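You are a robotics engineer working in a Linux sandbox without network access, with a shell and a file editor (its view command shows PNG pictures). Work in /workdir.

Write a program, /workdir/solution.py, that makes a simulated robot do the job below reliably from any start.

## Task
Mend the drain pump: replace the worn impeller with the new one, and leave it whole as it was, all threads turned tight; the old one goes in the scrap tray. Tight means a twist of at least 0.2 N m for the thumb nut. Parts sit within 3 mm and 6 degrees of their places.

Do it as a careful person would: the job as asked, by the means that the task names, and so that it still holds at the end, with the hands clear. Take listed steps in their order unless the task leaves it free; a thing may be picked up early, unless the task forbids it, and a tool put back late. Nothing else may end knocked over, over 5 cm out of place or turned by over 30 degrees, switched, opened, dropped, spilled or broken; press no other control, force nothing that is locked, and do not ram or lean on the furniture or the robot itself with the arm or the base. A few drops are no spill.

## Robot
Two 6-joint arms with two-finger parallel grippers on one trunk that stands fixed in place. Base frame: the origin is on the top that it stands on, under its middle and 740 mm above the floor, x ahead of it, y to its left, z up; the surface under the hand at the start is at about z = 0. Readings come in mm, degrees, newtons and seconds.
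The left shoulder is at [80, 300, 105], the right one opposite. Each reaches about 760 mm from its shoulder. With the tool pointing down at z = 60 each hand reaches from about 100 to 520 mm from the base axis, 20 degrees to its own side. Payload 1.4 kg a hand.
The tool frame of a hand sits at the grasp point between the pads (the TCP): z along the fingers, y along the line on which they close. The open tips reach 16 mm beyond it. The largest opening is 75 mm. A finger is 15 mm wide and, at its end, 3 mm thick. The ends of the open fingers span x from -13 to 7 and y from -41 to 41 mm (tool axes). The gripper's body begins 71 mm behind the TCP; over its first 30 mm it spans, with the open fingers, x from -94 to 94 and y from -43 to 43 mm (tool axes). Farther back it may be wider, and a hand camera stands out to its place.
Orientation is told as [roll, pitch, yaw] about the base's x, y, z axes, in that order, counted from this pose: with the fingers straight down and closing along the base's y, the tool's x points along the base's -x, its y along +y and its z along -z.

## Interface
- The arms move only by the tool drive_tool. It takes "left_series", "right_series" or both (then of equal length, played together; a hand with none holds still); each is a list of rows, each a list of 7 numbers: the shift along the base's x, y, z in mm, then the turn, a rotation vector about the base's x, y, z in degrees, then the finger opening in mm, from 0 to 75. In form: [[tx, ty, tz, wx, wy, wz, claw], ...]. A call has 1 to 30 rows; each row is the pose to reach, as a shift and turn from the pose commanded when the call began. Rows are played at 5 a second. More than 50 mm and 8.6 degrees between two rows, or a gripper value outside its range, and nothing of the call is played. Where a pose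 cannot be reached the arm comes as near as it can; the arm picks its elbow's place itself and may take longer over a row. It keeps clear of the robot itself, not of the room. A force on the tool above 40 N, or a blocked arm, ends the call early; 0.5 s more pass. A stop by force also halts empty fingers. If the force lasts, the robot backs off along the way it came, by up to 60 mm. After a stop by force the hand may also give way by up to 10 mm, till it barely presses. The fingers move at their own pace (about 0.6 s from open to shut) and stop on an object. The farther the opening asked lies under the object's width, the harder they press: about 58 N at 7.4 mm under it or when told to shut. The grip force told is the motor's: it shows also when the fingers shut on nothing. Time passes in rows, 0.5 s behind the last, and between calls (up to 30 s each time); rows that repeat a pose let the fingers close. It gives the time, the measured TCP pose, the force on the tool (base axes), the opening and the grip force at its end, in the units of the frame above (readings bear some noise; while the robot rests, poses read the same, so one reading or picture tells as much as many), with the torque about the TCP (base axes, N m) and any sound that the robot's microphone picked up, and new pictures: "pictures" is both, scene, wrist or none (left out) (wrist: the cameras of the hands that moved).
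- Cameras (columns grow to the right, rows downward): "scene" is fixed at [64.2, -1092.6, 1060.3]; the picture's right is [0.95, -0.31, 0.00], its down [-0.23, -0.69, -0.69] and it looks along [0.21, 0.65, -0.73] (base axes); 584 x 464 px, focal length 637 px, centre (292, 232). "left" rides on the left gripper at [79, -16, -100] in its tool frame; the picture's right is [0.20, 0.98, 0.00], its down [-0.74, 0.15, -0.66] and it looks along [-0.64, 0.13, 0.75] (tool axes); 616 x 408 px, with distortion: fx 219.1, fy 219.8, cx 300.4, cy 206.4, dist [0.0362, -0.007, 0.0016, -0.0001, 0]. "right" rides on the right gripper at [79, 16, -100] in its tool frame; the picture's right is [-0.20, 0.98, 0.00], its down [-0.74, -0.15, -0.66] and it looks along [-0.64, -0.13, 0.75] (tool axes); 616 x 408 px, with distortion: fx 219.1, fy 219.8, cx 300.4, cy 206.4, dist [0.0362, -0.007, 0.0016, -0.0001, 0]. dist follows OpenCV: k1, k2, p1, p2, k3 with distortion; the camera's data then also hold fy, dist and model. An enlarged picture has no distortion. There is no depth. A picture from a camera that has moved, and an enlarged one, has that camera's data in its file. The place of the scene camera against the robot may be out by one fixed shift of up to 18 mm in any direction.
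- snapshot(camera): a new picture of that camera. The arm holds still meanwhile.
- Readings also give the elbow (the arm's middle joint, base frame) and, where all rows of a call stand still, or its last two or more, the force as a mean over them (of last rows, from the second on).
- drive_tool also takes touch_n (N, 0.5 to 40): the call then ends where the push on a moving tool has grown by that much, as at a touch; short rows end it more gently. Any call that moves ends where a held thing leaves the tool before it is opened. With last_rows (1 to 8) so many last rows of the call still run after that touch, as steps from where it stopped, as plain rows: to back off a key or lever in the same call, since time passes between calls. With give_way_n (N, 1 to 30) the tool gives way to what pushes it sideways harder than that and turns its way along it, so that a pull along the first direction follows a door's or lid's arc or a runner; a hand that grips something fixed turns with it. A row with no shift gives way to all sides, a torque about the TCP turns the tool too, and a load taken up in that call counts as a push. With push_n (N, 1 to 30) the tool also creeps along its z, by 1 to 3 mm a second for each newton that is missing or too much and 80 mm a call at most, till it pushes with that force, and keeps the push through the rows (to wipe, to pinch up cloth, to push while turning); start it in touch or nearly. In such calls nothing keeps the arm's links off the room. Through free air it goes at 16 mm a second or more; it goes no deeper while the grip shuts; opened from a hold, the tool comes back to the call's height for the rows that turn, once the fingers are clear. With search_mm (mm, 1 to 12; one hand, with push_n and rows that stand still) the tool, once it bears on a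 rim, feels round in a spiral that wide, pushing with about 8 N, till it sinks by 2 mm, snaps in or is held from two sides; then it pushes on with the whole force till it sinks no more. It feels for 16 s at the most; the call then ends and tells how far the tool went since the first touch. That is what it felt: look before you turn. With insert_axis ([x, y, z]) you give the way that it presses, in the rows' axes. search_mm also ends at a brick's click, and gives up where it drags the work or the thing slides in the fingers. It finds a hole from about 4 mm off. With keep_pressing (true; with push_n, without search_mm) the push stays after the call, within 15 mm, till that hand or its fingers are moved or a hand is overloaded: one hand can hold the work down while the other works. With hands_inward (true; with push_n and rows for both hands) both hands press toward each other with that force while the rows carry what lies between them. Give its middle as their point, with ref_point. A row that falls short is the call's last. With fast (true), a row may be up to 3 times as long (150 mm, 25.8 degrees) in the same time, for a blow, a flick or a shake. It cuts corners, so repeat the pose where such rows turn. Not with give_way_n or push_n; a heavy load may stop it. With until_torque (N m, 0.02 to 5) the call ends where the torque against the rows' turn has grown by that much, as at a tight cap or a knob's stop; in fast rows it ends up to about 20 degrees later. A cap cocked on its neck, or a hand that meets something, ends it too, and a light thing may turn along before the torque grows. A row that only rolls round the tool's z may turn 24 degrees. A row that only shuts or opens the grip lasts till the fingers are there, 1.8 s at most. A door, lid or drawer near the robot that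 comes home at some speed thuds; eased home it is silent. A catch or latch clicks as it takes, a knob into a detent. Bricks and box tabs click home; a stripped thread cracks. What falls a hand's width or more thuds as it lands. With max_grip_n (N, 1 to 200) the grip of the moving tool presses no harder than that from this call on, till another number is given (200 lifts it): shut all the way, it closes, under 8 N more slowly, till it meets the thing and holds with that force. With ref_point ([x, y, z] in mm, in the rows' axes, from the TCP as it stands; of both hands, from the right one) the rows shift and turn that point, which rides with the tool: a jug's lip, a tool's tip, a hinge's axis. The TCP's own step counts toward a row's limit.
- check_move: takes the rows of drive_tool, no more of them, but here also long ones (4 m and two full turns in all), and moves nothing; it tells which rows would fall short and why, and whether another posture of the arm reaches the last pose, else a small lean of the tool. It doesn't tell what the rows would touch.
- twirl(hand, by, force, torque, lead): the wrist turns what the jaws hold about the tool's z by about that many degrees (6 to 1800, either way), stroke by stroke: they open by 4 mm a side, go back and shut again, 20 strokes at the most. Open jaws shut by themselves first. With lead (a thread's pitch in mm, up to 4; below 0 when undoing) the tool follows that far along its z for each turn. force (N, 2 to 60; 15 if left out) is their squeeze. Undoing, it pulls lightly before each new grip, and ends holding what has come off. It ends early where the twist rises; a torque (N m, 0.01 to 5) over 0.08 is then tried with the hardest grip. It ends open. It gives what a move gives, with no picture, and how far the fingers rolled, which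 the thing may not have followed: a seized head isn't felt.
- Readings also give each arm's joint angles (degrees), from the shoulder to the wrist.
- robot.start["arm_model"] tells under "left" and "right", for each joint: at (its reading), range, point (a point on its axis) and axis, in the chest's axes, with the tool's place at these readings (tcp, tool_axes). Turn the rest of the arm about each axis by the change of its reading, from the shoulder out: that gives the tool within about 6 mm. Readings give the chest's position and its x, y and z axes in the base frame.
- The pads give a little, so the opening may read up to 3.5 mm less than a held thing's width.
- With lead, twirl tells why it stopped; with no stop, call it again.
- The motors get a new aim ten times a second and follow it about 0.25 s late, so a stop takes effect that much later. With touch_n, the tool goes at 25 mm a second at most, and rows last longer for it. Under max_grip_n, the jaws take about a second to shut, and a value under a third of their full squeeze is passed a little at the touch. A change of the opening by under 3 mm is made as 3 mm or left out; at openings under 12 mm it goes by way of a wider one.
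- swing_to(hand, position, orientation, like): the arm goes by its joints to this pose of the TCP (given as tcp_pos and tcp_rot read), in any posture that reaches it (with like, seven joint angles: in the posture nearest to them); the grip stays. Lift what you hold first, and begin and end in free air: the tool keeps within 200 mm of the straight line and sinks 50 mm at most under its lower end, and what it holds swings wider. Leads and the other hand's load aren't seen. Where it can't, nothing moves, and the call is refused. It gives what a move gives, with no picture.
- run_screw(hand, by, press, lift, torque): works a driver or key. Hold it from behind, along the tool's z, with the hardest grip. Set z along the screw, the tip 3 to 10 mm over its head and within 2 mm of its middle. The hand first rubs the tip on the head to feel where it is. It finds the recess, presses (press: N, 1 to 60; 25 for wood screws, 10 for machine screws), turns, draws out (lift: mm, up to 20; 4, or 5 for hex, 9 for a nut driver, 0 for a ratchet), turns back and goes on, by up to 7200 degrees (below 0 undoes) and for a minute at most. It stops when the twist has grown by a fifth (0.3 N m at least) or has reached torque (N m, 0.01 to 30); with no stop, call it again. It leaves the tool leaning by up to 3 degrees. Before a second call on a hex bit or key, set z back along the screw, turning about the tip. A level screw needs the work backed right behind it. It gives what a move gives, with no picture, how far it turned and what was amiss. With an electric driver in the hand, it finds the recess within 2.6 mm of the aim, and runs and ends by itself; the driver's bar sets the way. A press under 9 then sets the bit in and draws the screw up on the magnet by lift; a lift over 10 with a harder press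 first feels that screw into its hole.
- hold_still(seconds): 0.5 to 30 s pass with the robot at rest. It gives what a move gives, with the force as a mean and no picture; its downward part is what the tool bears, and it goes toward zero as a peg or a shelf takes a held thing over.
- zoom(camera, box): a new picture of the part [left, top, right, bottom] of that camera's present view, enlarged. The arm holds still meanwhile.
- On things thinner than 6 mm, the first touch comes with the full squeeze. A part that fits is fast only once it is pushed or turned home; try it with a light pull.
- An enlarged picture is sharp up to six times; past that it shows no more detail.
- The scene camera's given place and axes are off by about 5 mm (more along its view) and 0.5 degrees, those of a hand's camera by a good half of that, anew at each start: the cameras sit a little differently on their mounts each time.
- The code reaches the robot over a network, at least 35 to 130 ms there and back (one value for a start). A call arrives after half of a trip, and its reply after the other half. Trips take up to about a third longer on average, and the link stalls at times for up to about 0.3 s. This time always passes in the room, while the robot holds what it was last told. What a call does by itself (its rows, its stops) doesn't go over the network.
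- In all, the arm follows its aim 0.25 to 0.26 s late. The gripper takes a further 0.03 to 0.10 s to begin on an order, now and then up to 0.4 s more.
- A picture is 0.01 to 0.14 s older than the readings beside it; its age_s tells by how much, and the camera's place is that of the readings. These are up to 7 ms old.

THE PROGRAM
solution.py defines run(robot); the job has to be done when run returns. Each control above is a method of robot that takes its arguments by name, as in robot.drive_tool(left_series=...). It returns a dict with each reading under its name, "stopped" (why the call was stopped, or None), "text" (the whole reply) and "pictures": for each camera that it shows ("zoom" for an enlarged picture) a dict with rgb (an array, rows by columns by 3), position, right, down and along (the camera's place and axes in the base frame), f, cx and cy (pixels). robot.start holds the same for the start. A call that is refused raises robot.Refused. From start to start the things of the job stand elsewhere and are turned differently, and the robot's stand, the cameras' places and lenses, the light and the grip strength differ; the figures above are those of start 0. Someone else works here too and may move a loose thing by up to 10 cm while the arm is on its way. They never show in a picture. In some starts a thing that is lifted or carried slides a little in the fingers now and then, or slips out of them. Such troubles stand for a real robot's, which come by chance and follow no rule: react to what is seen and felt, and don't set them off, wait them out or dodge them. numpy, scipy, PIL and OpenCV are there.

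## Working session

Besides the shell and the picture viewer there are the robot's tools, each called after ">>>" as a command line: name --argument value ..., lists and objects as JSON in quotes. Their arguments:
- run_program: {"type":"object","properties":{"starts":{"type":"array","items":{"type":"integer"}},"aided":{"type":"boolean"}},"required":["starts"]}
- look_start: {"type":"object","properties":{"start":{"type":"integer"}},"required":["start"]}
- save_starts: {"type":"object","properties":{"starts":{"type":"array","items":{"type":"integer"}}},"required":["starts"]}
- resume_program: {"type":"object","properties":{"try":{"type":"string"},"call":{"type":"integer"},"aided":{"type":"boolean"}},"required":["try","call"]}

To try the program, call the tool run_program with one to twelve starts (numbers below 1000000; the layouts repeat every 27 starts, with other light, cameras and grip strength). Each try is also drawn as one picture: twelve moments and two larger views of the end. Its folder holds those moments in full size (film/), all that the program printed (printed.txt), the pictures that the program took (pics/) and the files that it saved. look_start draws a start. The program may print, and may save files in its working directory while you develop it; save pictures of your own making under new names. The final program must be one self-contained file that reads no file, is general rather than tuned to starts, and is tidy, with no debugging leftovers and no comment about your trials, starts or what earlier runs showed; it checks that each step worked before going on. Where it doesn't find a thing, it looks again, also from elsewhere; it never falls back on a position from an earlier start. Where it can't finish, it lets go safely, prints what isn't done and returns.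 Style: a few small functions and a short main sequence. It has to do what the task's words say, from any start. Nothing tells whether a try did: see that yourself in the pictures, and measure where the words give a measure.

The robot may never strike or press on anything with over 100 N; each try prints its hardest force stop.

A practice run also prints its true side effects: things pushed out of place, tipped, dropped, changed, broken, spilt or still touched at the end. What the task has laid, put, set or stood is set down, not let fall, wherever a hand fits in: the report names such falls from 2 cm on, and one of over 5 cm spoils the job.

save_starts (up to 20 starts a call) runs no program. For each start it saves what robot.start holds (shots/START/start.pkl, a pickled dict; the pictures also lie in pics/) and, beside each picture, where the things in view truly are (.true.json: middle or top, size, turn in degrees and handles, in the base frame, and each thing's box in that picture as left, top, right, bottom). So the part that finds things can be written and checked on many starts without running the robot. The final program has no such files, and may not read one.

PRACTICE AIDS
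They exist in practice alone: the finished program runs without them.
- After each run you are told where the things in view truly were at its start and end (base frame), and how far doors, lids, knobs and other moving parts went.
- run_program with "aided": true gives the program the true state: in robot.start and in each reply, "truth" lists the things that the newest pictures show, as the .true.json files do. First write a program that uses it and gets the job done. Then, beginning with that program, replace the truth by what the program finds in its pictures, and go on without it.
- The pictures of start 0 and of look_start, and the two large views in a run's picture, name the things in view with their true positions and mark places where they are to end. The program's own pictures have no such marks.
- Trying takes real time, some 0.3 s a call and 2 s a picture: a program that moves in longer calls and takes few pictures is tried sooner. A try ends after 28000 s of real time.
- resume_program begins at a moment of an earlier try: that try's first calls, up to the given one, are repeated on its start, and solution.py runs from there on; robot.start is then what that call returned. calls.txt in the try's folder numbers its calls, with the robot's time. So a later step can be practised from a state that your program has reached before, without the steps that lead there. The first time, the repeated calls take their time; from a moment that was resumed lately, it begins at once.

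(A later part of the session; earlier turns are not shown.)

View /tmp/m.png

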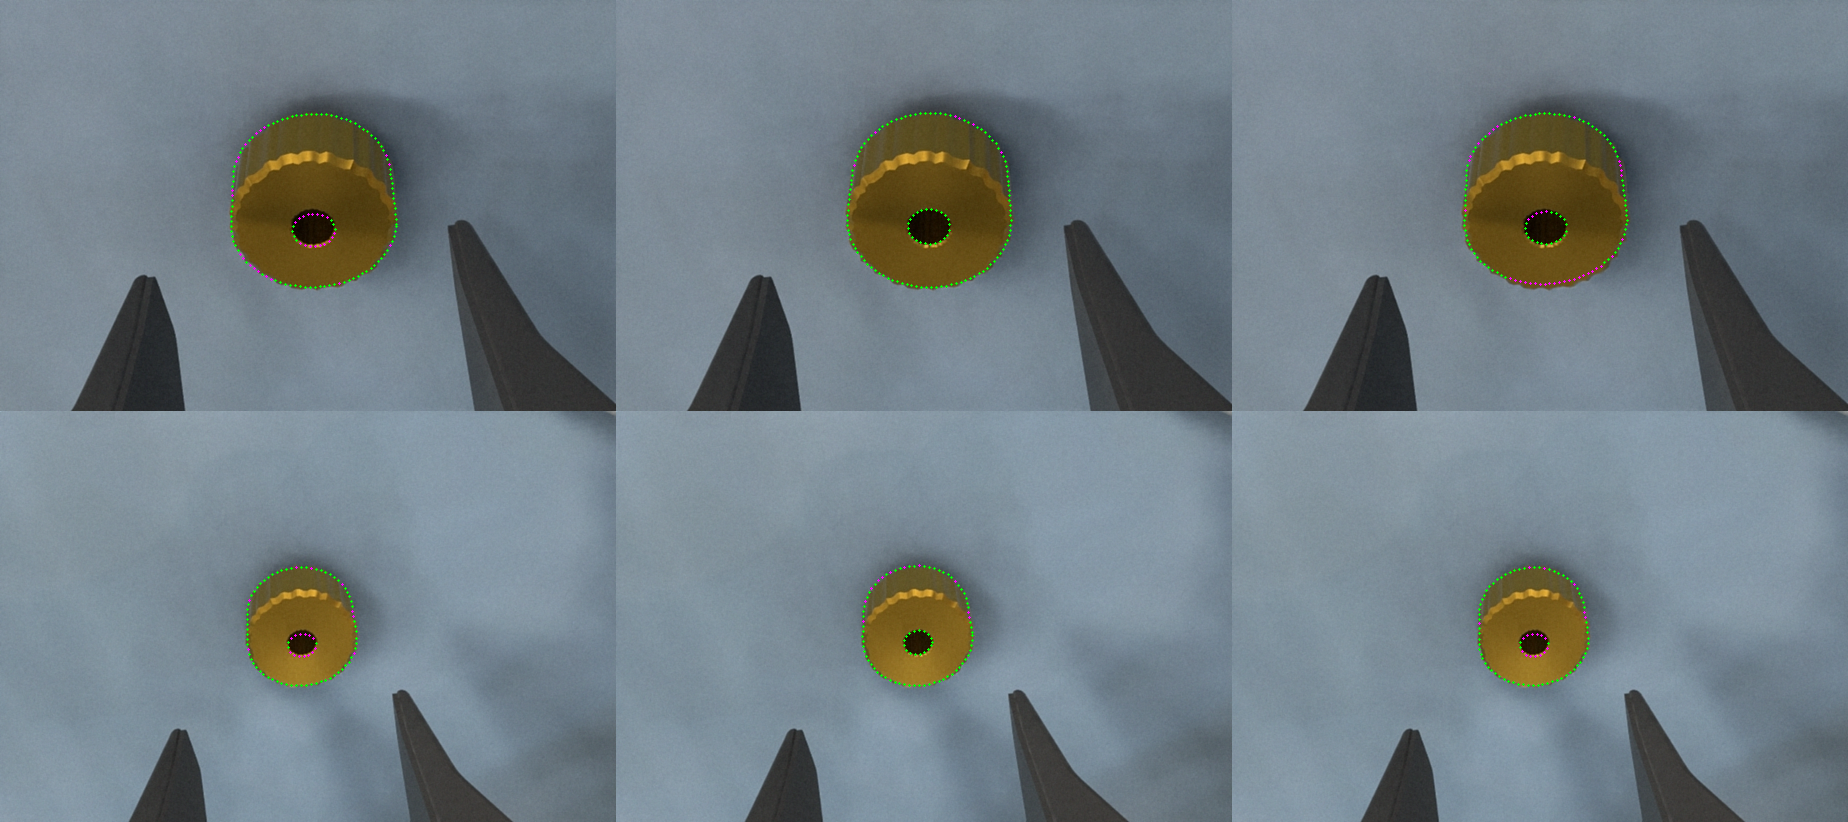

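```bash
cd /workdir && wc -l src/* && cat src/10_geometry* src/20_shapes* src/30_vision*
```

```text
  161 src/10_geometry.py
  132 src/20_shapes.py
  160 src/30_vision.py
   80 src/35_search.py
  160 src/40_hand.py
  192 src/50_cell.py
  222 src/60_carry.py
  139 src/70_nuts.py
  139 src/80_main.py
 1385 total
"""Replace the impeller of a drain pump.

Poses are 4x4 matrices in the base frame (mm, degrees). The arms' readings are a little
off, so every grip and every fit is lined up by a hand camera: a solid model of the part
is laid on the edges in the picture, which gives its pose relative to the fingers.
"""
import contextlib
import itertools

import cv2
import numpy as np
from numpy.linalg import inv, norm
from scipy.ndimage import binary_opening, distance_transform_edt, gaussian_filter1d
from scipy.spatial import ConvexHull
from scipy.spatial.transform import Rotation


class Trouble(Exception):
    """A step did not work."""


# ---------------------------------------------------------------- geometry

DOWN = np.diag([-1.0, 1.0, -1.0])
UP = np.array([0.0, 0.0, 1.0])
GRIP = np.array([-2.0, 0.0, 9.0])      # where the pads hold a part, in the tool frame
SHOULDER = {"left": np.array([60.0, 300.0, 105.0]), "right": np.array([60.0, -300.0, 105.0])}
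UPPER_ARM, FOREARM, ELBOW_BEND, WRIST_LINK = 264.1, 252.2, 13.76, 74.0
WRIST = np.array([-44.0, 0.0, -166.3])  # where the last two axes meet, in the tool frame
# The elbow is kept bent, since the hand sways on a straight arm.
JOINT_RANGE = np.array([[-140, -80, 50, -85, 8, -114], [140, 110, 168, 85, 172, 114]])


def turn(vector):
    return Rotation.from_rotvec(np.radians(vector)).as_matrix()


def turn_between(start, end):
    return np.degrees(Rotation.from_matrix(end[:3, :3] @ start[:3, :3].T).as_rotvec())


def pose(position=(0, 0, 0), rotation=np.eye(3)):
    matrix = np.eye(4)
    matrix[:3, :3], matrix[:3, 3] = rotation, position
    return matrix


def upright(x=0.0, y=0.0, z=0.0, yaw=0.0):
    return pose((x, y, z), turn(UP * yaw))


def yawed(*yaws):
    return [upright(yaw=yaw) for yaw in yaws]


def apply(frame, points):
    return np.asarray(points, float) @ frame[:3, :3].T + frame[:3, 3]


def place_of(frame):
    return frame[:3, 3]


def bearing(vector):
    return np.degrees(np.arctan2(vector[1], vector[0]))


def yaw_of(frame):
    return bearing(frame[:3, 0])


def tilt_of(frame):
    return np.degrees(np.arccos(np.clip(frame[2, 2], -1, 1)))


def wrapped(angle, period=360.0):
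    return (angle + period / 2) % period - period / 2


def raised(frame, height):
    return pose(UP * height) @ frame


def swung(frame, centre, vector):
    """The frame turned about a point."""
    rotation = turn(vector)
    return pose(centre - rotation @ centre, rotation) @ frame


def between(start, end, share):
    return pose(place_of(start) + share * (place_of(end) - place_of(start)),
                turn(share * turn_between(start, end)) @ start[:3, :3])


def levelled(frame, centre):
    """The frame turned most of the way to the nearest attitude in which a part stands or lies."""
    axis, off = np.cross(frame[:3, 2], UP), wrapped(tilt_of(frame), 90)
    return swung(frame, centre, axis / (norm(axis) + 1e-9) * (off - np.clip(0.7 * off, -5, 5)))


def slid_onto(axis, frame, point, eye):
    """The frame, shifted along the line of sight to a point until that point is nearest to an axis."""
    start, end = apply(inv(axis), [eye, point])[:, :2]
    return pose((point - eye) * (end @ (start - end)) / norm(start - end) ** 2) @ frame


def gripping(point, yaw, lean):
    """Tool pose with the pads on a point; the fingers lean toward the bearing `yaw`."""
    rotation = turn(UP * yaw) @ turn([0, -lean, 0]) @ DOWN
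    return pose(point - rotation @ GRIP, rotation)


def joint_angles(side, tool):
    """The six joint angles that give a tool pose; an outstretched arm if it is too far."""
    wrist = apply(tool, WRIST) - SHOULDER[side]
    swing = bearing(wrist)
    x, _, z = (turn(UP * -swing) @ tool[:3, :3]).T
    pitch = np.arctan2(z[0], -z[2])
    out = norm(wrist[:2]) - 20 - WRIST_LINK * np.sin(pitch)
    up = wrist[2] + WRIST_LINK * np.cos(pitch)
    span = np.clip(np.hypot(out, up), 20, UPPER_ARM + FOREARM - 0.01)
    lift = np.degrees(np.arctan2(out, up) - np.arccos(
        (UPPER_ARM ** 2 + span ** 2 - FOREARM ** 2) / (2 * UPPER_ARM * span)))
    elbow = 180 + ELBOW_BEND - np.degrees(np.arccos(
        (UPPER_ARM ** 2 + FOREARM ** 2 - span ** 2) / (2 * UPPER_ARM * FOREARM)))
    back = -np.array([np.cos(pitch), 0, np.sin(pitch)])
    roll = np.degrees(np.arctan2(np.cross(back, x) @ z, back @ x))
    return np.array([swing, lift, elbow, 180 - np.degrees(pitch) - lift - elbow,
                     90 + np.degrees(np.arcsin(z[1])), roll])


def arm_frames(side, angles):
    """Frames of the upper arm, forearm, wrist link and tool; a link runs along its z."""
    swing, lift, elbow, bend, sway, roll = angles
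    upper = pose(SHOULDER[side], turn(UP * swing)) @ pose((20, 0, 0), turn([0, lift, 0]))
    fore = upper @ pose(UP * UPPER_ARM, turn([0, elbow - ELBOW_BEND, 0]))
    link = fore @ pose(UP * FOREARM, turn([0, bend + ELBOW_BEND, 0]))
    tool = link @ pose(UP * WRIST_LINK, turn([90 - sway, 0, 0]) @ turn(UP * roll)) @ pose(-WRIST)
    return upper, fore, link, tool


def joint_room(side, tool):
    """Degrees left to the nearest end of a joint's range; negative if out of reach."""
    angles = joint_angles(side, tool)
    return min((angles - JOINT_RANGE[0]).min(), (JOINT_RANGE[1] - angles).min())


def within_reach(side, tool):
    """The pose, leant outward about the pads as far as elbow and wrist need it, and kept off the joints' ends."""
    pads = apply(tool, GRIP)
    axis = turn(UP * bearing(pads - SHOULDER[side])) @ (0, -1, 0)
    options = []
    for lean in range(60):
        angles = joint_angles(side, swung(tool, pads, axis * lean))
        excess = abs(angles - angles.clip(*JOINT_RANGE))
        options.append((excess @ (1, 1, 2, 1, 1, 0.5) + 0.3 * lean, angles.clip(*JOINT_RANGE)))
        if not excess[2:4].any():
            break
    return arm_frames(side, min(options, key=lambda option: option[0])[1])[-1]


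# ---------------------------------------------------------------- models of the parts

# Lightness (logarithm), yellowness and redness, counted from those of the bench.
LOOK_WEIGHT = np.array([1.0, 2.5, 2.5])
LOOKS = {name: np.array(look) * LOOK_WEIGHT for name, look in dict(
    bench=(0, 0, 0), brass=(-0.4, 0.5, 0.17), bore=(-1.3, 0.42, 0.19), grey=(-0.18, 0.045, 0.05),
    black=(-0.92, 0.045, 0.055), steel=(-0.1, 0.055, 0.065), red=(-0.4, 0.14, 0.45),
    white=(0.25, 0.08, 0.07), worn=(-0.25, 0.23, 0.19), copper=(-0.65, 0.28, 0.3),
    finger=(-1.1, 0.045, 0.055)).items()}


class Solid:
    """A convex piece of a part."""

    def __init__(self, look, points, planes=None):
        self.look, self.points = look, np.array(points, float)
        self.planes = planes if planes is not None else np.unique(
            ConvexHull(self.points).equations.round(5), axis=0)


def lathe(look, *rings, sides=32):
    """A round solid from (radius, height) pairs."""
    angles = np.arange(sides) * 2 * np.pi / sides
    return [Solid(look, [(r * np.cos(a), r * np.sin(a), z) for r, z in rings for a in angles])]


def patch(look, radius, height):
    """A round spot of another colour on a face."""
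    return lathe(look, (radius, height), (radius, height + 0.03), sides=24 if radius < 20 else 32)


def prism(look, corners, zs):
    return [Solid(look, [(*corner, z) for corner in corners for z in zs])]


def block(look, xs, ys, zs):
    return prism(look, itertools.product(xs, ys), zs)


def placed(frame, solids):
    back = inv(frame)
    return [Solid(s.look, apply(frame, s.points), s.planes @ back) for s in solids]


def repeated(frames, solids):
    return [solid for frame in frames for solid in placed(frame, solids)]


def fingers(gap):
    tip = [(5.7, 0, 14.7), (-5.1, 0, 14.7), (5.7, 2.9, 14.7), (-5.1, 2.9, 14.7)]
    knee = [(5.6, 0.4, -9.9), (-28.7, 0.3, -9.9), (5.6, 7.3, -9.9), (-28.7, 3, -9.9)]
    root = [(7.2, 4, -45), (-48, 2.6, -45), (7.2, 18.3, -45), (-48, 4, -45)]
    return [Solid("finger", (np.array(piece) + (0, gap / 2, 0)) * (1, side, 1))
            for side in (1, -1) for piece in (tip + knee, knee + root)]


PALM = block("finger", (-94, 15), (-70, 70), (-100, -45))
PLATE_TOP, NUT_SEAT, STUD_TOP = 70.0, 90.0, 102.0
STUDS = [way @ upright(56) for way in yawed(90, 210, 330)]
NUT = (lathe("brass", (12.7, 6), (12.7, 17.3), (12, 18)) + lathe("brass", (8, 0), (8, 6.5))
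       + patch("bore", 3.27, 18) + patch("bore", 3.27, -0.03))
NUT_FLIPPED = pose(UP * 21, turn([180, 0, 0]))
NUT_FALLEN = ([NUT_FLIPPED]
              + [way @ pose((-11, 0, 12.7), turn([0, 90, 0])) for way in yawed(*range(0, 360, 30))]
              + [way @ pose((-4, 0, 22), turn([0, 162, 0])) for way in yawed(*range(0, 360, 45))])
COVER = (lathe("grey", (39.1, 0), (39.1, 20.8), (34, 26.2))
         + lathe("grey", (15.8, 20), (16.7, 47), (15.8, 51.8))
         + patch("black", 11.9, 51.8)
         + placed(pose(UP * 11.5, turn([90, 0, 0])), lathe("grey", (9.6, 30), (9.6, 72)))
         + repeated(STUDS, lathe("grey", (9.1, 0), (9.1, 20)) + patch("black", 3.8, 20)
                    + block("grey", (-20, -6), (-4, 4), (0, 14))))
ARROW = (block("white", (-2.5, 2.5), (-54.5, -42), (0, 0.03))
         + prism("white", [(-7.4, -53.8), (7.4, -53.8), (0, -64.8)], (0, 0.03)))
MOTOR = (lathe("black", (67.65, 63.8), (67.65, PLATE_TOP)) + placed(upright(z=PLATE_TOP), ARROW)
         + patch("red", 37.9, PLATE_TOP) + patch("black", 34.55, PLATE_TOP + 0.03)
         + repeated(STUDS, lathe("black", (2.9, PLATE_TOP), (2.9, 90), sides=16)
                    + lathe("steel", (2.9, 90), (2.9, 100), (1.8, STUD_TOP), sides=16))
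         + block("steel", (-84.5, 84.5), (-64.5, 64.5), (3.5, 6.5)) + block("copper", (-62, 62), (-20, 20), (8, 50))
         + block("grey", (-30, 30), (-32, 32), (6, 63)))
TRAY_FLOOR = upright(z=4)
TRAY_CORNER = [(48, 60), (54, 58.4), (58.4, 54), (60, 48)]
TRAY = repeated(yawed(0, 90, 180, 270), prism("red", [(0, 0), *TRAY_CORNER, (60, -48)], (0, 4))
                + block("red", (56, 60), (-49, 49), (0, 28)) + prism("red", TRAY_CORNER, (0, 28)))


def impeller(look):
    vane = block(look, (5, 28.9), (-1.1, 1.1), (2, 13.1))
    return (lathe(look, (30.15, 0.1), (30.15, 2.95)) + lathe(look, (9, 2), (9, 23), (8, 24))
            + repeated(yawed(*range(0, 360, 60)), vane))


class Part:
    """A thing of the job. `local` is its pose on its `carrier`: a hand, another part, or nothing.

    It looks the same after a turn by `period`, and may be found in any of its `attitudes`. The pads
    take it at the height `grip`, where it is `width` wide. It is clear of the pump when it is `entry`
    above its `seat` there.
    """

    def __init__(self, name, model, period, grip=0.0, width=0.0, entry=0.0, seat=None, fallen=()):
        self.name, self.model, self.period, self.attitudes = name, model, period, [np.eye(4), *fallen]
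        self.grip, self.width, self.entry, self.seat = grip, width, entry, seat
        points = np.vstack([solid.points for solid in model])
        spread, self.height = norm(points[:, :2], axis=1), points[:, 2].max()
        self.foot, self.radius = spread.max(), spread[points[:, 2] > self.height / 10].max()
        self.carrier, self.local, self.lost = None, np.eye(4), True

    @property
    def known(self):
        return not self.lost and (not isinstance(self.carrier, Part) or self.carrier.known)

    @property
    def pose(self):
        return self.local if self.carrier is None else self.carrier.pose @ self.local

    @property
    def middle(self):
        return apply(self.pose, UP * 0.7 * self.height)

    def settle(self, frame, carrier):
        self.carrier, self.lost = carrier, False
        self.local = frame if carrier is None else inv(carrier.pose) @ frame

    def missing(self):
        self.lost = True
        return Trouble(f"the {self.name} is not where it should be")

    def turns(self):
        """The turns that leave the part looking the same."""
        return yawed(*range(0, 360, self.period))


# ---------------------------------------------------------------- fitting a model to a picture

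class View:
    """A picture without distortion, with its camera."""

    def __init__(self, picture, correction=np.eye(4)):
        self.rgb, self.f = picture["rgb"], picture["f"]
        self.centre = np.array([picture["cx"], picture["cy"]]) - 0.5
        self.size = np.array(self.rgb.shape[1::-1])
        if "dist" in picture:
            lens, ideal = (np.array([[self.f, 0, self.centre[0]], [0, fy, self.centre[1]], [0, 0, 1]])
                           for fy in (picture["fy"], self.f))
            self.rgb = cv2.undistort(self.rgb, lens, np.array(picture["dist"]), None, ideal)
        axes = np.array([picture["right"], picture["down"], picture["along"]]).T
        self.camera = pose(picture["position"], Rotation.from_matrix(axes).as_matrix()) @ correction
        r, g, b = cv2.split(self.rgb.astype(np.float32))
        looks = np.dstack([np.log((r + g + b) / 3 + 10), (g - b) / (g + b + 20), (r - g) / (r + g + 20)])
        self.looks = cv2.GaussianBlur((looks * LOOK_WEIGHT).astype(np.float32), (0, 0), 0.8)

    def pixel(self, points):
        local = apply(inv(self.camera), points)
        return local[..., :2] / np.maximum(local[..., 2:], 1) * self.f + self.centre

    def ray(self, pixels):
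        flat = (np.asarray(pixels, float) - self.centre) / self.f
        return np.concatenate([flat, np.ones_like(flat[..., :1])], -1) @ self.camera[:3, :3].T

    def shows(self, pixels, border=4):
        return ((pixels > border) & (pixels < self.size - 1 - border)).all(-1)


def first_hit(solids, eye, rays):
    """Index of the solid that each ray meets first (or -1), and how far along the ray."""
    depth, index = np.full(len(rays), np.inf), np.full(len(rays), -1)
    for number, solid in enumerate(solids):
        slope = rays @ solid.planes[:, :3].T + 1e-12
        reach = -(solid.planes[:, :3] @ eye + solid.planes[:, 3]) / slope
        enter = np.where(slope < 0, reach, 0).max(1)
        hit = (enter < np.where(slope > 0, reach, np.inf).min(1)) & (enter < depth)
        depth[hit], index[hit] = enter[hit], number
    return index, depth


def silhouette(view, solid, spacing=5):
    """Points along a solid's outline, with their outward normals in the picture."""
    pixels = view.pixel(solid.points)
    ring = cv2.convexHull(pixels.astype(np.float32), returnPoints=False)[:, 0]
    ring = np.append(ring, ring[0])
    sides = np.diff(pixels[ring], axis=0)
    lengths = norm(sides, axis=1)
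    run = np.append(0, np.cumsum(lengths))
    stops = np.arange(spacing / 2, run[-1], max(spacing, run[-1] / 400))
    side = np.searchsorted(run, stops) - 1
    share = ((stops - run[side]) / lengths[side])[:, None]
    points = solid.points[ring[side]] * (1 - share) + solid.points[ring[side + 1]] * share
    return points, sides[side, ::-1] * (1, -1) / lengths[side, None]


def visible_edges(view, solids, others):
    """Outline points that can be seen, their normals, and the step in looks across them."""
    outlines = [silhouette(view, solid) for solid in solids]
    owner = np.concatenate([np.full(len(points), i) for i, (points, _) in enumerate(outlines)])
    points, normals = (np.vstack(column) for column in zip(*outlines))
    shown = view.shows(view.pixel(points))
    points, normals, owner = points[shown], normals[shown], owner[shown]
    scene = solids + others
    inner, outer, beyond = (
        first_hit(scene, place_of(view.camera), view.ray(view.pixel(points) + offset * normals))[0]
        for offset in (-0.7, 1.5, 4))
    looks = np.array([LOOKS[solid.look] for solid in scene] + [LOOKS["bench"]])
    steps = looks[outer] - looks[owner]
    at_finger = np.array([solid.look == "finger" for solid in scene] + [False])[outer]
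    keep = ((inner == owner) & (norm(steps, axis=1) > 0.15) & ~at_finger
            & (looks[beyond] == looks[outer]).all(1))
    return points[keep], normals[keep], steps[keep]


def edge_response(view, pixels, normals, steps, reach):
    """How much of the expected step the picture has at each offset along each normal."""
    offsets = np.arange(-reach - 3, reach + 4)[None, :, None]
    at = (pixels[:, None] + normals[:, None] * offsets).astype(np.float32)
    looks = cv2.remap(view.looks, at[..., 0], at[..., 1], cv2.INTER_LINEAR, borderMode=cv2.BORDER_REPLICATE)
    shares = gaussian_filter1d(looks, 0.8, axis=1, order=1)[:, 3:-3] * steps[:, None]
    faint = abs(steps[:, 0]) < 0.2  # light and shade decide which side of such an edge is darker
    shares[faint, :, 0] = abs(shares[faint, :, 0])
    coloured = norm(steps[:, 1:], axis=1) > 0.3  # glare may make the dark side of such an edge the lighter one
    shares[coloured, :, 0] = shares[coloured, :, 0].clip(0)
    return 3.2 * shares.sum(2) / (steps ** 2).sum(1, keepdims=True)


def best_shift(response, slopes, extent):
    """The shift of the whole model, up to an extent along each axis, that meets the most edges."""
    reach, line = response.shape[1] // 2, np.linspace(-1, 1, 13)
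    shifts = np.array(list(itertools.product(line, line, line[::2]))) * extent
    widened = cv2.dilate(response.astype(np.float32), np.ones((1, 1 + 2 * (reach // 12)), np.uint8))
    widened = np.pad(np.minimum(widened, 0.6), ((0, 0), (1, 1)))
    columns = np.rint(shifts @ slopes.T).astype(int).clip(-reach - 1, reach + 1) + reach + 1
    return shifts[widened[np.arange(len(response)), columns].mean(1).argmax()]


def nearest_edges(response, expected, width):
    """Offset of the best edge near the expected one, and how far it can be trusted."""
    reach = response.shape[1] // 2
    offsets = np.arange(1 - reach, reach)
    middle = response[:, 1:-1]
    peaks = np.where((middle >= response[:, 2:]) & (middle > response[:, :-2]), middle.clip(0), 0)
    best = (peaks ** 0.7 * np.exp(-((offsets - expected[:, None]) / width) ** 2 / 4.5)).argmax(1)
    before, peak, after = (response[np.arange(len(best)), best + i] for i in range(3))
    fraction = (before - after) / np.minimum(2 * (before - 2 * peak + after), -1e-6)
    return offsets[best] + fraction.clip(-0.5, 0.5), np.clip(2 * peak, 0, 1) * (peak > 0.12)


def fit(view, model, guess, others, slack):
    """Pose of a model in a view, and which points of its outline lie on edges there.

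    `others` may hide the model. The guess may be off by `slack`: sideways, in height, tilt and yaw.
    """
    pivot = apply(guess, np.mean([solid.points.mean(0) for solid in model], 0))
    slack, scale = np.repeat(slack, (2, 1, 2, 1)), view.f / norm(pivot - place_of(view.camera))
    doubt, widest, total = np.diag(1.0 / slack ** 2), min(1.6 * max(slack[:3]) * scale, 90), np.zeros(6)

    def moved(change):
        return pose(change[:3]) @ swung(guess, pivot, change[3:])

    for reach in [int(r) for r in (widest, widest / 2.5, widest / 6) if r > 7] + [6, 4, 3]:
        points, normals, steps = visible_edges(view, placed(moved(total), model), list(others))
        if len(points) < 15:
            return guess, np.zeros(1, bool)
        pixels, local = view.pixel(points), apply(inv(moved(total)), points)
        slopes = np.array([((view.pixel(apply(moved(total + 0.01 * axis), local)) - pixels) * normals).sum(1)
                           for axis in np.eye(6)]).T / 0.01
        response = edge_response(view, pixels, normals, steps, reach)
        change = np.zeros(6)
        if reach > 7:
            change[:3] = best_shift(response, slopes[:, :3], 1.2 * slack[:3] * reach / widest)
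        for width in (max(reach / 5, 2), max(reach / 10, 1.5), 1.5):
            offsets, trust = nearest_edges(response, slopes @ change, width)
            for _ in range(4):
                weights = 0.2 * trust / (1 + (2 * (offsets - slopes @ change) / width) ** 2) ** 2
                change = np.linalg.solve(slopes.T @ (slopes * weights[:, None]) + doubt,
                                         slopes.T @ (weights * offsets) - doubt @ total)
        total = total + change
    agree = (abs(offsets - slopes @ change) < max(1.5, 0.35 * scale)) & (trust > 0.3)
    DEV.setdefault('fits', {})[moved(total).tobytes()] = (apply(moved(total), local), agree)  # dev
    return moved(total), agree


def best_fit(view, model, guesses, others, slack, due=0):
    """The fit that explains the most edges, and its quality from 0 to 1; `due` edge points should show."""
    def best(fits):
        return max(fits, key=lambda result: result[1].sum() - 1.5 * (~result[1]).sum())

    frame, agree = best([fit(view, model, guess, others, slack) for guess in guesses])
    if 0.25 < agree.mean() < 0.75:
        frame, agree = best([(frame, agree)] + [fit(view, model, frame @ way, others, np.minimum(slack, 6))
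                                                for way in yawed(-5, 0, 5)])
    mark(view, *DEV.pop('fits', {}).get(frame.tobytes(), (np.zeros((0, 3)), [])))  # dev
    return frame, agree.sum() / max(len(agree) + 6, due)
```

```bash
cd /workdir && cat src/35_search* src/40_hand*
```

```text
# ---------------------------------------------------------------- searching the bench

CELL = 5.0
CELLS = np.stack(np.meshgrid(np.arange(-50, 900, CELL), np.arange(-800, 800, CELL), 0.0, indexing="ij"), -1)[:, :, 0]


def distances(point):
    return norm(CELLS[..., :2] - point[:2], axis=-1)


def on_cells(view, image, height=0.0):
    """An image of the view, laid out on the level plane at a height."""
    at = view.pixel(CELLS + UP * height).astype(np.float32)
    return cv2.remap(image, at[..., 0], at[..., 1], cv2.INTER_LINEAR)


class Overview(View):
    """A wide picture, with the looks that the light blue-grey bench has in it."""

    def __init__(self, picture, correction):
        super().__init__(picture, correction)
        rays, eye = self.ray(np.mgrid[:self.size[0]:5, :self.size[1]:5].T), place_of(self.camera)
        ground = eye - rays * eye[2] / np.minimum(rays[..., 2:], -1e-6)
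        looks = self.looks[::5, ::5][(abs(ground - (360, 0, 0)) < (400, 700, 1)).all(-1)]
        self.bench = np.array([5.0, -0.06, -0.11])
        for spread in (0.22, 0.17, 0.13, 0.13):
            alike = looks[norm((looks - self.bench) * (0.3, 1, 1), axis=1) < spread]
            self.bench = np.median(np.vstack([alike, self.bench]), 0)

    def likeness(self, name):
        """For each pixel, from 0 to 1, how much it looks like a material."""
        spread = np.append(0.4, 0.055 + 0.3 * abs(LOOKS[name][1:]))
        return np.exp(-0.5 * (((self.looks - self.bench - LOOKS[name]) / spread) ** 2).sum(2)).astype(np.float32)

    def bare_cells(self):
        """The cells in which the bare bench shows, in light or in shade."""
        light, yellow, red = cv2.split(cv2.blur(self.looks, (3, 3)) - self.bench.astype(np.float32))
        bare = (abs(yellow + red) < 0.14) & (abs(yellow - red) < 0.12) & (light > -0.75) & (light < 0.4)
        return binary_opening(on_cells(self, bare.astype(np.float32)) > 0.5, iterations=2)


def top_view(model):
    """Some points on top of a model and on the bench round it, by material."""
    low, high = (bound(np.vstack([solid.points for solid in model]), 0) for bound in (np.min, np.max))
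    margin = 12 + 0.04 * norm(high - low)
    eye = UP * 1e5
    rays = np.random.default_rng(0).uniform(low - margin, high + margin, (1500, 3)) * (1, 1, 0) - eye
    index, depth = first_hit(model, eye, rays)
    points = eye + rays * np.minimum(depth, 1)[:, None]
    names = np.array([solid.look for solid in model] + ["bench"])[index]
    return {name: points[names == name][:24] for name in sorted(set(names)) if (names == name).sum() > 20}


def search(view, model, yaws):
    """For each yaw and cell: how well the model's colours match when it stands there."""
    samples, edge, levels = top_view(model), 60, {}
    for name, points in samples.items():
        image = view.likeness(name)
        for level in set(np.rint(points[:, 2] / CELL)):
            levels[name, level] = np.pad(on_cells(view, image, level * CELL), edge)
    rows, columns = CELLS.shape[:2]
    scores = np.ones((len(yaws), rows, columns), np.float32)
    for score, yaw in zip(scores, yaws):
        for name, points in samples.items():
            steps = np.rint(apply(upright(yaw=yaw), points) / CELL).astype(int) + (edge, edge, 0)
            score *= sum(levels[name, k][i:i + rows, j:j + columns] for i, j, k in steps) / len(steps) + 0.02
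    return scores ** (1 / len(samples))


def candidates(view, model, yaws, allowed):
    """The likeliest places of a model on the bench."""
    best = search(view, model, yaws).max(0) * allowed
    for _ in range(3):
        cell = np.unravel_index(best.argmax(), best.shape)
        if best[cell] > 0.3:
            note("   candidate", CELLS[cell], best[cell])  # dev
            yield CELLS[cell]
        best[distances(CELLS[cell]) < 60] = 0


# ---------------------------------------------------------------- cameras and hands

STICTION = np.array([0.26, 0.45, 0.5, 0.44, 0.46, 0.38])  # degrees that a joint trails its command
HULL = np.array([(100, -25, -85), (100, 25, -85), (55, 0, -90), (10, -50, -71), (10, 50, -71), (-45, -50, -71),
                 (-45, 50, -71), (-94, -45, -71), (-94, 45, -71), (-130, 0, -200),
                 (7, -38, -45), (7, 38, -45), (-48, -25, -45), (-48, 25, -45)], float)
WRIST_HULL = np.array([(-40, -35, 0), (-40, 35, 0)], float)
TIPS = np.array([(0, -25, 15), (0, 25, 15)], float)


class Camera:
    scope = 3000  # how far off it tells well where things are on the bench

    def __init__(self, robot, name):
        self.robot, self.name, self.correction = robot, name, np.eye(4)
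        self.lens = View(robot.start["pictures"][name])

    def body(self):
        """Solids that move with the camera and may hide things."""
        return []

    def overview(self):
        reply = self.robot.snapshot(camera=self.name)
        seen_truth(reply)  # dev
        return Overview(reply["pictures"][self.name], self.correction)

    def look(self, point, radius):
        """An enlarged picture of a ball round a point."""
        size, depth = self.lens.size, max(apply(inv(self.lens.camera), point)[2], 40)
        half = size * np.clip(radius * self.lens.f / depth / size[1], 1 / 12, 1 / 2)
        middle = np.clip(self.lens.pixel(point), half, size - half)
        box = [int(round(v)) for v in (*(middle - half), *(middle + half))]
        reply = self.robot.zoom(camera=self.name, box=box)
        seen_truth(reply)  # dev
        return View(reply["pictures"]["zoom"], self.correction)


class Hand(Camera):
    """One arm with its camera. The tool is meant to be at `aim`, is told `order`, and reads `pose`."""

    scope = 400

    def __init__(self, robot, name):
        super().__init__(robot, name)
        self.reply, self.shoulder = robot.start, SHOULDER[name]
        self.aim = self.order = self.goal = self.pose
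        self.snags = []  # postures in which things have gone wrong
        self.claw, self.sag, self.drag = 75.0, np.zeros(6), np.zeros(6)
        self.mount, self.trust = inv(self.pose) @ self.lens.camera, 0.6
        ahead = bearing(place_of(self.pose) - self.shoulder)
        self.home, self.rest = self.perch(ahead), self.perch(ahead, 260, 370, 70)

    def perch(self, azimuth, out=210, height=200, lean=15):
        """A pose drawn in high over the bench, from which the camera looks toward a bearing."""
        return gripping(self.shoulder * (1, 1, 0) + turn(UP * azimuth) @ (out, 0, height), azimuth, lean)

    def read(self, name):
        return np.array(self.reply[f"{self.name}_{name}"], float)

    @property
    def pose(self):
        rotation = Rotation.from_euler("xyz", self.read("tcp_rot"), degrees=True).as_matrix()
        return pose(self.read("tcp_pos"), rotation @ DOWN)

    @property
    def gap(self):
        return float(self.read("finger_gap"))

    @property
    def grips(self):
        return bool(self.read("gripper_force") > 6)

    def body(self):
        return placed(self.pose, fingers(self.gap) + PALM)

    def look(self, point, radius):
        self.lens.camera = self.pose @ self.mount @ self.correction
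        return super().look(point, radius)

    def calibrate(self):
        """Learn from the open fingertips how the camera sits on its mount."""
        view = self.look(place_of(self.pose), 40)
        seen, quality = best_fit(view, fingers(self.gap), [self.pose], placed(self.pose, PALM), (5, 5, 0.2, 0.2))
        note("calibrate", self.name, place_of(inv(self.pose) @ seen), quality)  # dev
        if quality > self.trust:
            self.correction = self.correction @ inv(view.camera) @ self.pose @ inv(seen) @ view.camera
            self.trust = quality

    def head_for(self, tool):
        """Aim at a pose; gives the order for it, which allows for the joints' friction."""
        before, self.aim = joint_angles(self.name, self.aim), within_reach(self.name, tool)
        angles = joint_angles(self.name, self.aim)
        self.drag = np.clip(self.drag + (angles - before) / 0.08, -1, 1)
        return arm_frames(self.name, angles + self.sag + self.drag * STICTION)[-1]

    def send(self, orders, claws):
        rows, last, fast = [], np.zeros(3), False
        for before, order, claw in zip((self.order, *orders), orders, claws):
            short = turn_between(self.order, order)
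            last = min((short, short * (1 - 360 / max(norm(short), 1e-12))), key=lambda way: norm(way - last))
            rows.append([float(v) for v in (*(place_of(order) - place_of(self.order)), *last, claw)])
            fast |= bool(norm(turn_between(before, order)) > 8 or norm(place_of(order) - place_of(before)) > 48)
        try:
            self.reply = self.robot.drive_tool(**{f"{self.name}_series": rows}, fast=fast)
            self.order, self.claw = orders[-1], claws[-1]
            trace(self, len(rows), fast)  # dev
            hitch = self.reply["stopped"] or ("out of reach" if "out of reach" in self.reply["text"] else None)
        except self.robot.Refused as refusal:
            hitch = refusal
        if hitch:
            self.aim = self.order = self.pose
            raise Trouble(f"the {self.name} arm stopped ({hitch})")

    def play(self, targets, claws=None, step=35.0, swing=6.0):
        """Drive through poses, in straight rows of at most `step` mm and `swing` degrees."""
        rows, last, self.goal = [], self.aim, targets[-1]
        for target, claw in zip(targets, np.broadcast_to(self.claw if claws is None else claws, len(targets))):
            count = 1 + int(max(norm(place_of(target) - place_of(last)) / step, norm(turn_between(last, target)) / swing))
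            rows += [(self.head_for(between(last, target, (i + 1) / count)), claw) for i in range(count)]
            last = target
        for first in range(0, len(rows), 30):
            self.send(*zip(*rows[first:first + 30]))

    def sync(self):
        """Order the present aim outright, since rows only shift whatever was ordered before."""
        angles = Rotation.from_matrix(self.aim[:3, :3] @ DOWN).as_euler("xyz", degrees=True)
        with contextlib.suppress(self.robot.Refused):
            self.reply = self.robot.swing_to(hand=self.name, position=place_of(self.aim).tolist(),
                                             orientation=angles.tolist(), like=self.read("joint angles").tolist())
            self.order, self.sag = self.aim, np.zeros(6)
        trace(self, 0, "sync")  # dev

    def set_claw(self, claw):
        self.play([self.aim], claw)

    def rise(self, height, step=15.0):
        self.play([raised(self.aim, height)], step=step)

    def reach(self, goal):
        """Come down onto a pose with every joint on a known side of its friction, and learn the sag."""
        wanted = joint_angles(self.name, within_reach(self.name, goal))
        descent = wanted - joint_angles(self.name, raised(goal, 8))
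        run_up = np.where(descent < -0.6, -1, 1) * np.maximum(abs(descent), (0.7, 1, 1, 1, 1, 1))
        self.play([arm_frames(self.name, wanted - share * run_up)[-1] for share in (1, 1, 0.7, 0.45, 0.25, 0.1, 0)])
        if norm(place_of(self.pose) - place_of(self.aim)) > 10:
            raise Trouble(f"something is in the way of the {self.name} hand")
        lag = np.clip(wanted - joint_angles(self.name, self.pose), -0.7, 0.7)
        self.sag = np.clip(self.sag + 0.7 * lag, -2, 2)

    def lower(self, most):
        """Go down in small steps until the hand is held up; tells by how much it lags then."""
        free = (self.pose - self.aim)[2, 3]
        for _ in range(int(most / 3)):
            self.rise(-3)
            held_up = (self.pose - self.aim)[2, 3] - free
            if held_up > 6:
                break
        return held_up
```

```bash
cd /workdir && cat src/50_cell*
```

```text
# ---------------------------------------------------------------- what stands where

GOOD, SURE = 0.55, 0.65  # quality of a fit that confirms a part, and of one that finds it anew
AWKWARD = 250  # effort beyond which the program rather looks again than tries a grip
ROBOT_GROUND = (abs(CELLS) < (115, 430, 1)).all(-1)  # holds only the robot's posts and their flat feet


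class Cell:
    """The hands, the parts and the map of the bench."""

    def __init__(self, robot):
        self.hands, self.scene = [Hand(robot, side) for side in SHOULDER], Camera(robot, "scene")
        on_plate = upright(z=PLATE_TOP)
        self.pump = Part("pump", MOTOR, 360)
        self.tray = Part("scrap tray", TRAY, 90)
        self.cover = Part("cover", COVER, 360, 40, 32.5, 32, on_plate)
        self.worn = Part("worn impeller", impeller("worn"), 60, 22, 18, 15, on_plate)
        self.new = Part("new impeller", impeller("white"), 60, 22, 18, 15, on_plate)
        self.nuts = [Part("thumb nut", NUT, 15, 13, 25.4, 12, raised(stud, NUT_SEAT), NUT_FALLEN) for stud in STUDS]
        self.parts = [self.pump, self.tray, self.cover, self.worn, self.new, *self.nuts]
        for part in (self.cover, self.worn, *self.nuts):
            part.settle(part.seat, self.pump)
        self.bare, self.clutter = np.zeros(CELLS.shape[:2], bool), np.zeros((0, 4))
        self.busy, self.effort_limit = self.hands[0], AWKWARD

    def standing(self):
        """The parts that are known to be on the bench or on each other."""
        return [part for part in self.parts if part.known and part.carrier not in self.hands]

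    def held(self, hand):
        return [part for part in self.parts if part.carrier is hand]

    def over_seat(self, part):
        return (inv(self.pump.pose @ part.seat) @ part.pose)[2, 3]

    def joined(self, part):
        """A part; the pump together with all that is home on it."""
        return [part] + [rider for rider in self.parts if rider.carrier is part is self.pump
                         and not rider.lost and np.allclose(rider.local, rider.seat)]

    def whole(self, part):
        return part.model + [solid for rider in self.joined(part)[1:] for solid in placed(rider.local, rider.model)]

    def surroundings(self, part, camera):
        """What may hide a part.

        Parked nuts are left out, since one may have been taken for another. The tray is taken to be
        lower than it is, so that its floor cannot swallow what lies on it.
        """
        rest = [other for other in self.parts if other.known and other not in self.joined(part)
                and (other.carrier or other not in self.nuts)]
        return camera.body() + [solid for other in rest
                                for solid in placed(raised(other.pose, -10 * (other is self.tray)), other.model)]

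    def expect(self, part, slack):
        """Where a part should be, and the slack of that guess."""
        if part.carrier is self.pump:
            return self.pump.pose @ raised(part.seat, self.over_seat(part)), (1.5, slack, 1, 2)
        if part.carrier in self.hands:
            return part.pose, (slack, slack, slack / 2, slack / 2)
        return levelled(part.pose, part.middle), (slack, slack, 2, 4)

    def see(self, camera, view, part, slack, ways=()):
        """Correct a part's pose from a view, trying it also in other `ways`; tells whether it is there."""
        guess, slack = self.expect(part, slack)
        guesses = [guess] + [guess @ way for way in ways]
        if part.carrier is None and norm(turn_between(guess, part.pose)) > 6:
            guesses.append(part.pose)  # it may lean on something
        frame, quality = best_fit(view, self.whole(part), guesses, self.surroundings(part, camera), slack)
        note("   see", DEV['n'], part.name, quality, place_of(frame), euler(frame), true_of(part, frame))  # dev
        if part in self.nuts and part.carrier is self.pump:
            frame = slid_onto(self.pump.pose @ part.seat, frame, apply(frame, UP * part.grip), place_of(view.camera))
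        if quality > GOOD:
            part.settle(frame, part.carrier)
        return quality > GOOD

    def spot(self, camera, view, part, area=True):
        """Try the likeliest places in a view for a part that is on the bench."""
        allowed = area & (np.minimum(*(distances(hand.shoulder) for hand in self.hands)) < 680)
        yaws = range(0, part.period, 15)
        for place in candidates(view, self.whole(part), yaws, allowed):
            close = camera.look(place + UP * 0.7 * part.height, part.radius + 30)
            guesses = [upright(*place, yaw) @ attitude for yaw in yaws for attitude in part.attitudes]
            size = part.radius * close.f / norm(place - place_of(close.camera))
            frame, quality = best_fit(close, self.whole(part), guesses, camera.body(),
                                      (max(12, 0.35 * part.radius), 12, 2, 8), due=0.9 * size)
            note("   spot", DEV['n'], part.name, quality, place_of(frame), euler(frame), true_of(part, frame))  # dev
            if quality > SURE and abs(frame[2, 3]) < 50:
                return part.settle(frame, None)

    def update_map(self):
        """Take whatever is neither bare bench nor a part nor the robot for an obstacle that rises from its rim."""
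        self.bare |= self.scene.overview().bare_cells()
        for part in self.standing():
            self.bare |= distances(part.middle) < part.foot + 15
        depth = distance_transform_edt(~(self.bare | ROBOT_GROUND))[::3, ::3] * CELL
        rim = (depth > CELL) & (depth < 150)
        self.clutter = np.column_stack([CELLS[::3, ::3][rim][:, :2], np.full(rim.sum(), 15.0),
                                        np.minimum(40 + 3 * depth[rim], 270)])

    def posts(self, hand):
        """All that a hand has to keep clear of, as upright cylinders: x, y, radius, top."""
        parts = [part for part in self.parts if part in self.standing() or part is self.pump]
        return np.vstack([self.clutter, (0, 0, 50, 900), (0, 0, 1e4, 0)]
                         + [(*arm.shoulder[:2], 50, 140 if arm is hand else 350) for arm in self.hands]
                         + [(*part.middle[:2], part.radius, part.pose[2, 3] + part.height) for part in parts])


def clearances(posts, points):
    """The distance of each point from the nearest post; negative inside one."""
    beside = norm(points[:, None, :2] - posts[:, :2], axis=2) - posts[:, 2]
    above = points[:, None, 2] - posts[:, 3]
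    return (np.hypot(beside.clip(0), above.clip(0)) + np.maximum(beside, above).clip(None, 0)).min(1)


def strain(hand, posts, tool, lift):
    """How awkward it is to stand at a pose and to go up from it."""
    angles = joint_angles(hand.name, tool)
    gaps = clearances(posts, np.vstack([apply(tool, HULL), apply(arm_frames(hand.name, angles)[2], WRIST_HULL)]))
    crowding = ((50 - gaps).clip(0) ** 2).sum() / 100 + (10 - gaps.min()).clip(0) ** 2
    room = min(joint_room(hand.name, tool), joint_room(hand.name, raised(tool, lift)))
    return crowding + 2 * max(3 - room, 0) ** 2 + sum(25 for snag in hand.snags if abs(angles - snag).max() < 20)


def retire(cell):
    """Take the busy hand up and out of the way."""
    if not np.allclose(cell.busy.aim, cell.busy.rest):
        travel(cell, cell.busy, cell.busy.home)
        cell.busy.play([cell.busy.rest], swing=8)


def travel(cell, hand, goal, claw=None):
    """Take a hand up, across and down to a pose, once the other one is out of the way."""
    if cell.busy is not hand:
        retire(cell)
        cell.busy = hand
    if np.allclose(hand.aim, hand.rest):
        hand.play([hand.home], swing=8)
    rim = np.array([turn(UP * angle)[:, 0] for angle in range(0, 360, 45)])
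    points = np.vstack([HULL, TIPS] + [apply(part.local, rim * part.radius) for part in cell.held(hand)])
    posts = cell.posts(hand)
    for level in range(90, 211, 10):
        start, end = (joint_angles(hand.name, within_reach(hand.name, raised(
            tool, max(level - apply(tool, GRIP)[2], 0)))) for tool in (hand.aim, goal))
        across = [arm_frames(hand.name, angles)[-1] for angles in np.linspace(start, end, 6)]
        if min(clearances(posts, apply(tool, points)).min() for tool in across) > 25:
            break
    note(" travel", hand.name, "level", level, apply(goal, GRIP), joint_angles(hand.name, goal))  # dev
    claw = hand.claw if claw is None else claw
    hand.play(across + [goal], [hand.claw] + [claw] * 6)


def viewpoints(cell, azimuths):
    """Move the hands from perch to perch, and give the camera that has a new view each time."""
    for hand in sorted(cell.hands, key=lambda hand: hand is not cell.busy):
        travel(cell, hand, hand.home)
        yield hand
        for azimuth in azimuths:
            travel(cell, hand, hand.perch(-azimuth * np.sign(hand.shoulder[1])))
            yield hand
    retire(cell)
    yield cell.scene


def find(cell, part):
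    """Look for a part on the bench: from where the hand is, then from elsewhere."""
    for camera in itertools.chain([cell.busy], viewpoints(cell, (20, 50))):
        cell.spot(camera, camera.overview(), part)
        cell.update_map()
        if not part.lost:
            return
    raise Trouble(f"the {part.name} is not to be found")


def survey(cell):
    """Calibrate the hand cameras, map the bench, and find the pump, the tray and the new impeller."""
    for hand in cell.hands:
        hand.rise(40)
        hand.play([hand.home])
        hand.sync()
    for camera in viewpoints(cell, (38,)):
        if camera in cell.hands:
            camera.calibrate()
        view = camera.overview()
        area = distances(place_of(view.camera)) < camera.scope
        cell.bare |= view.bare_cells() & area
        for part in cell.parts:
            if part.lost:
                cell.spot(camera, view, part, area)
        cell.update_map()
```

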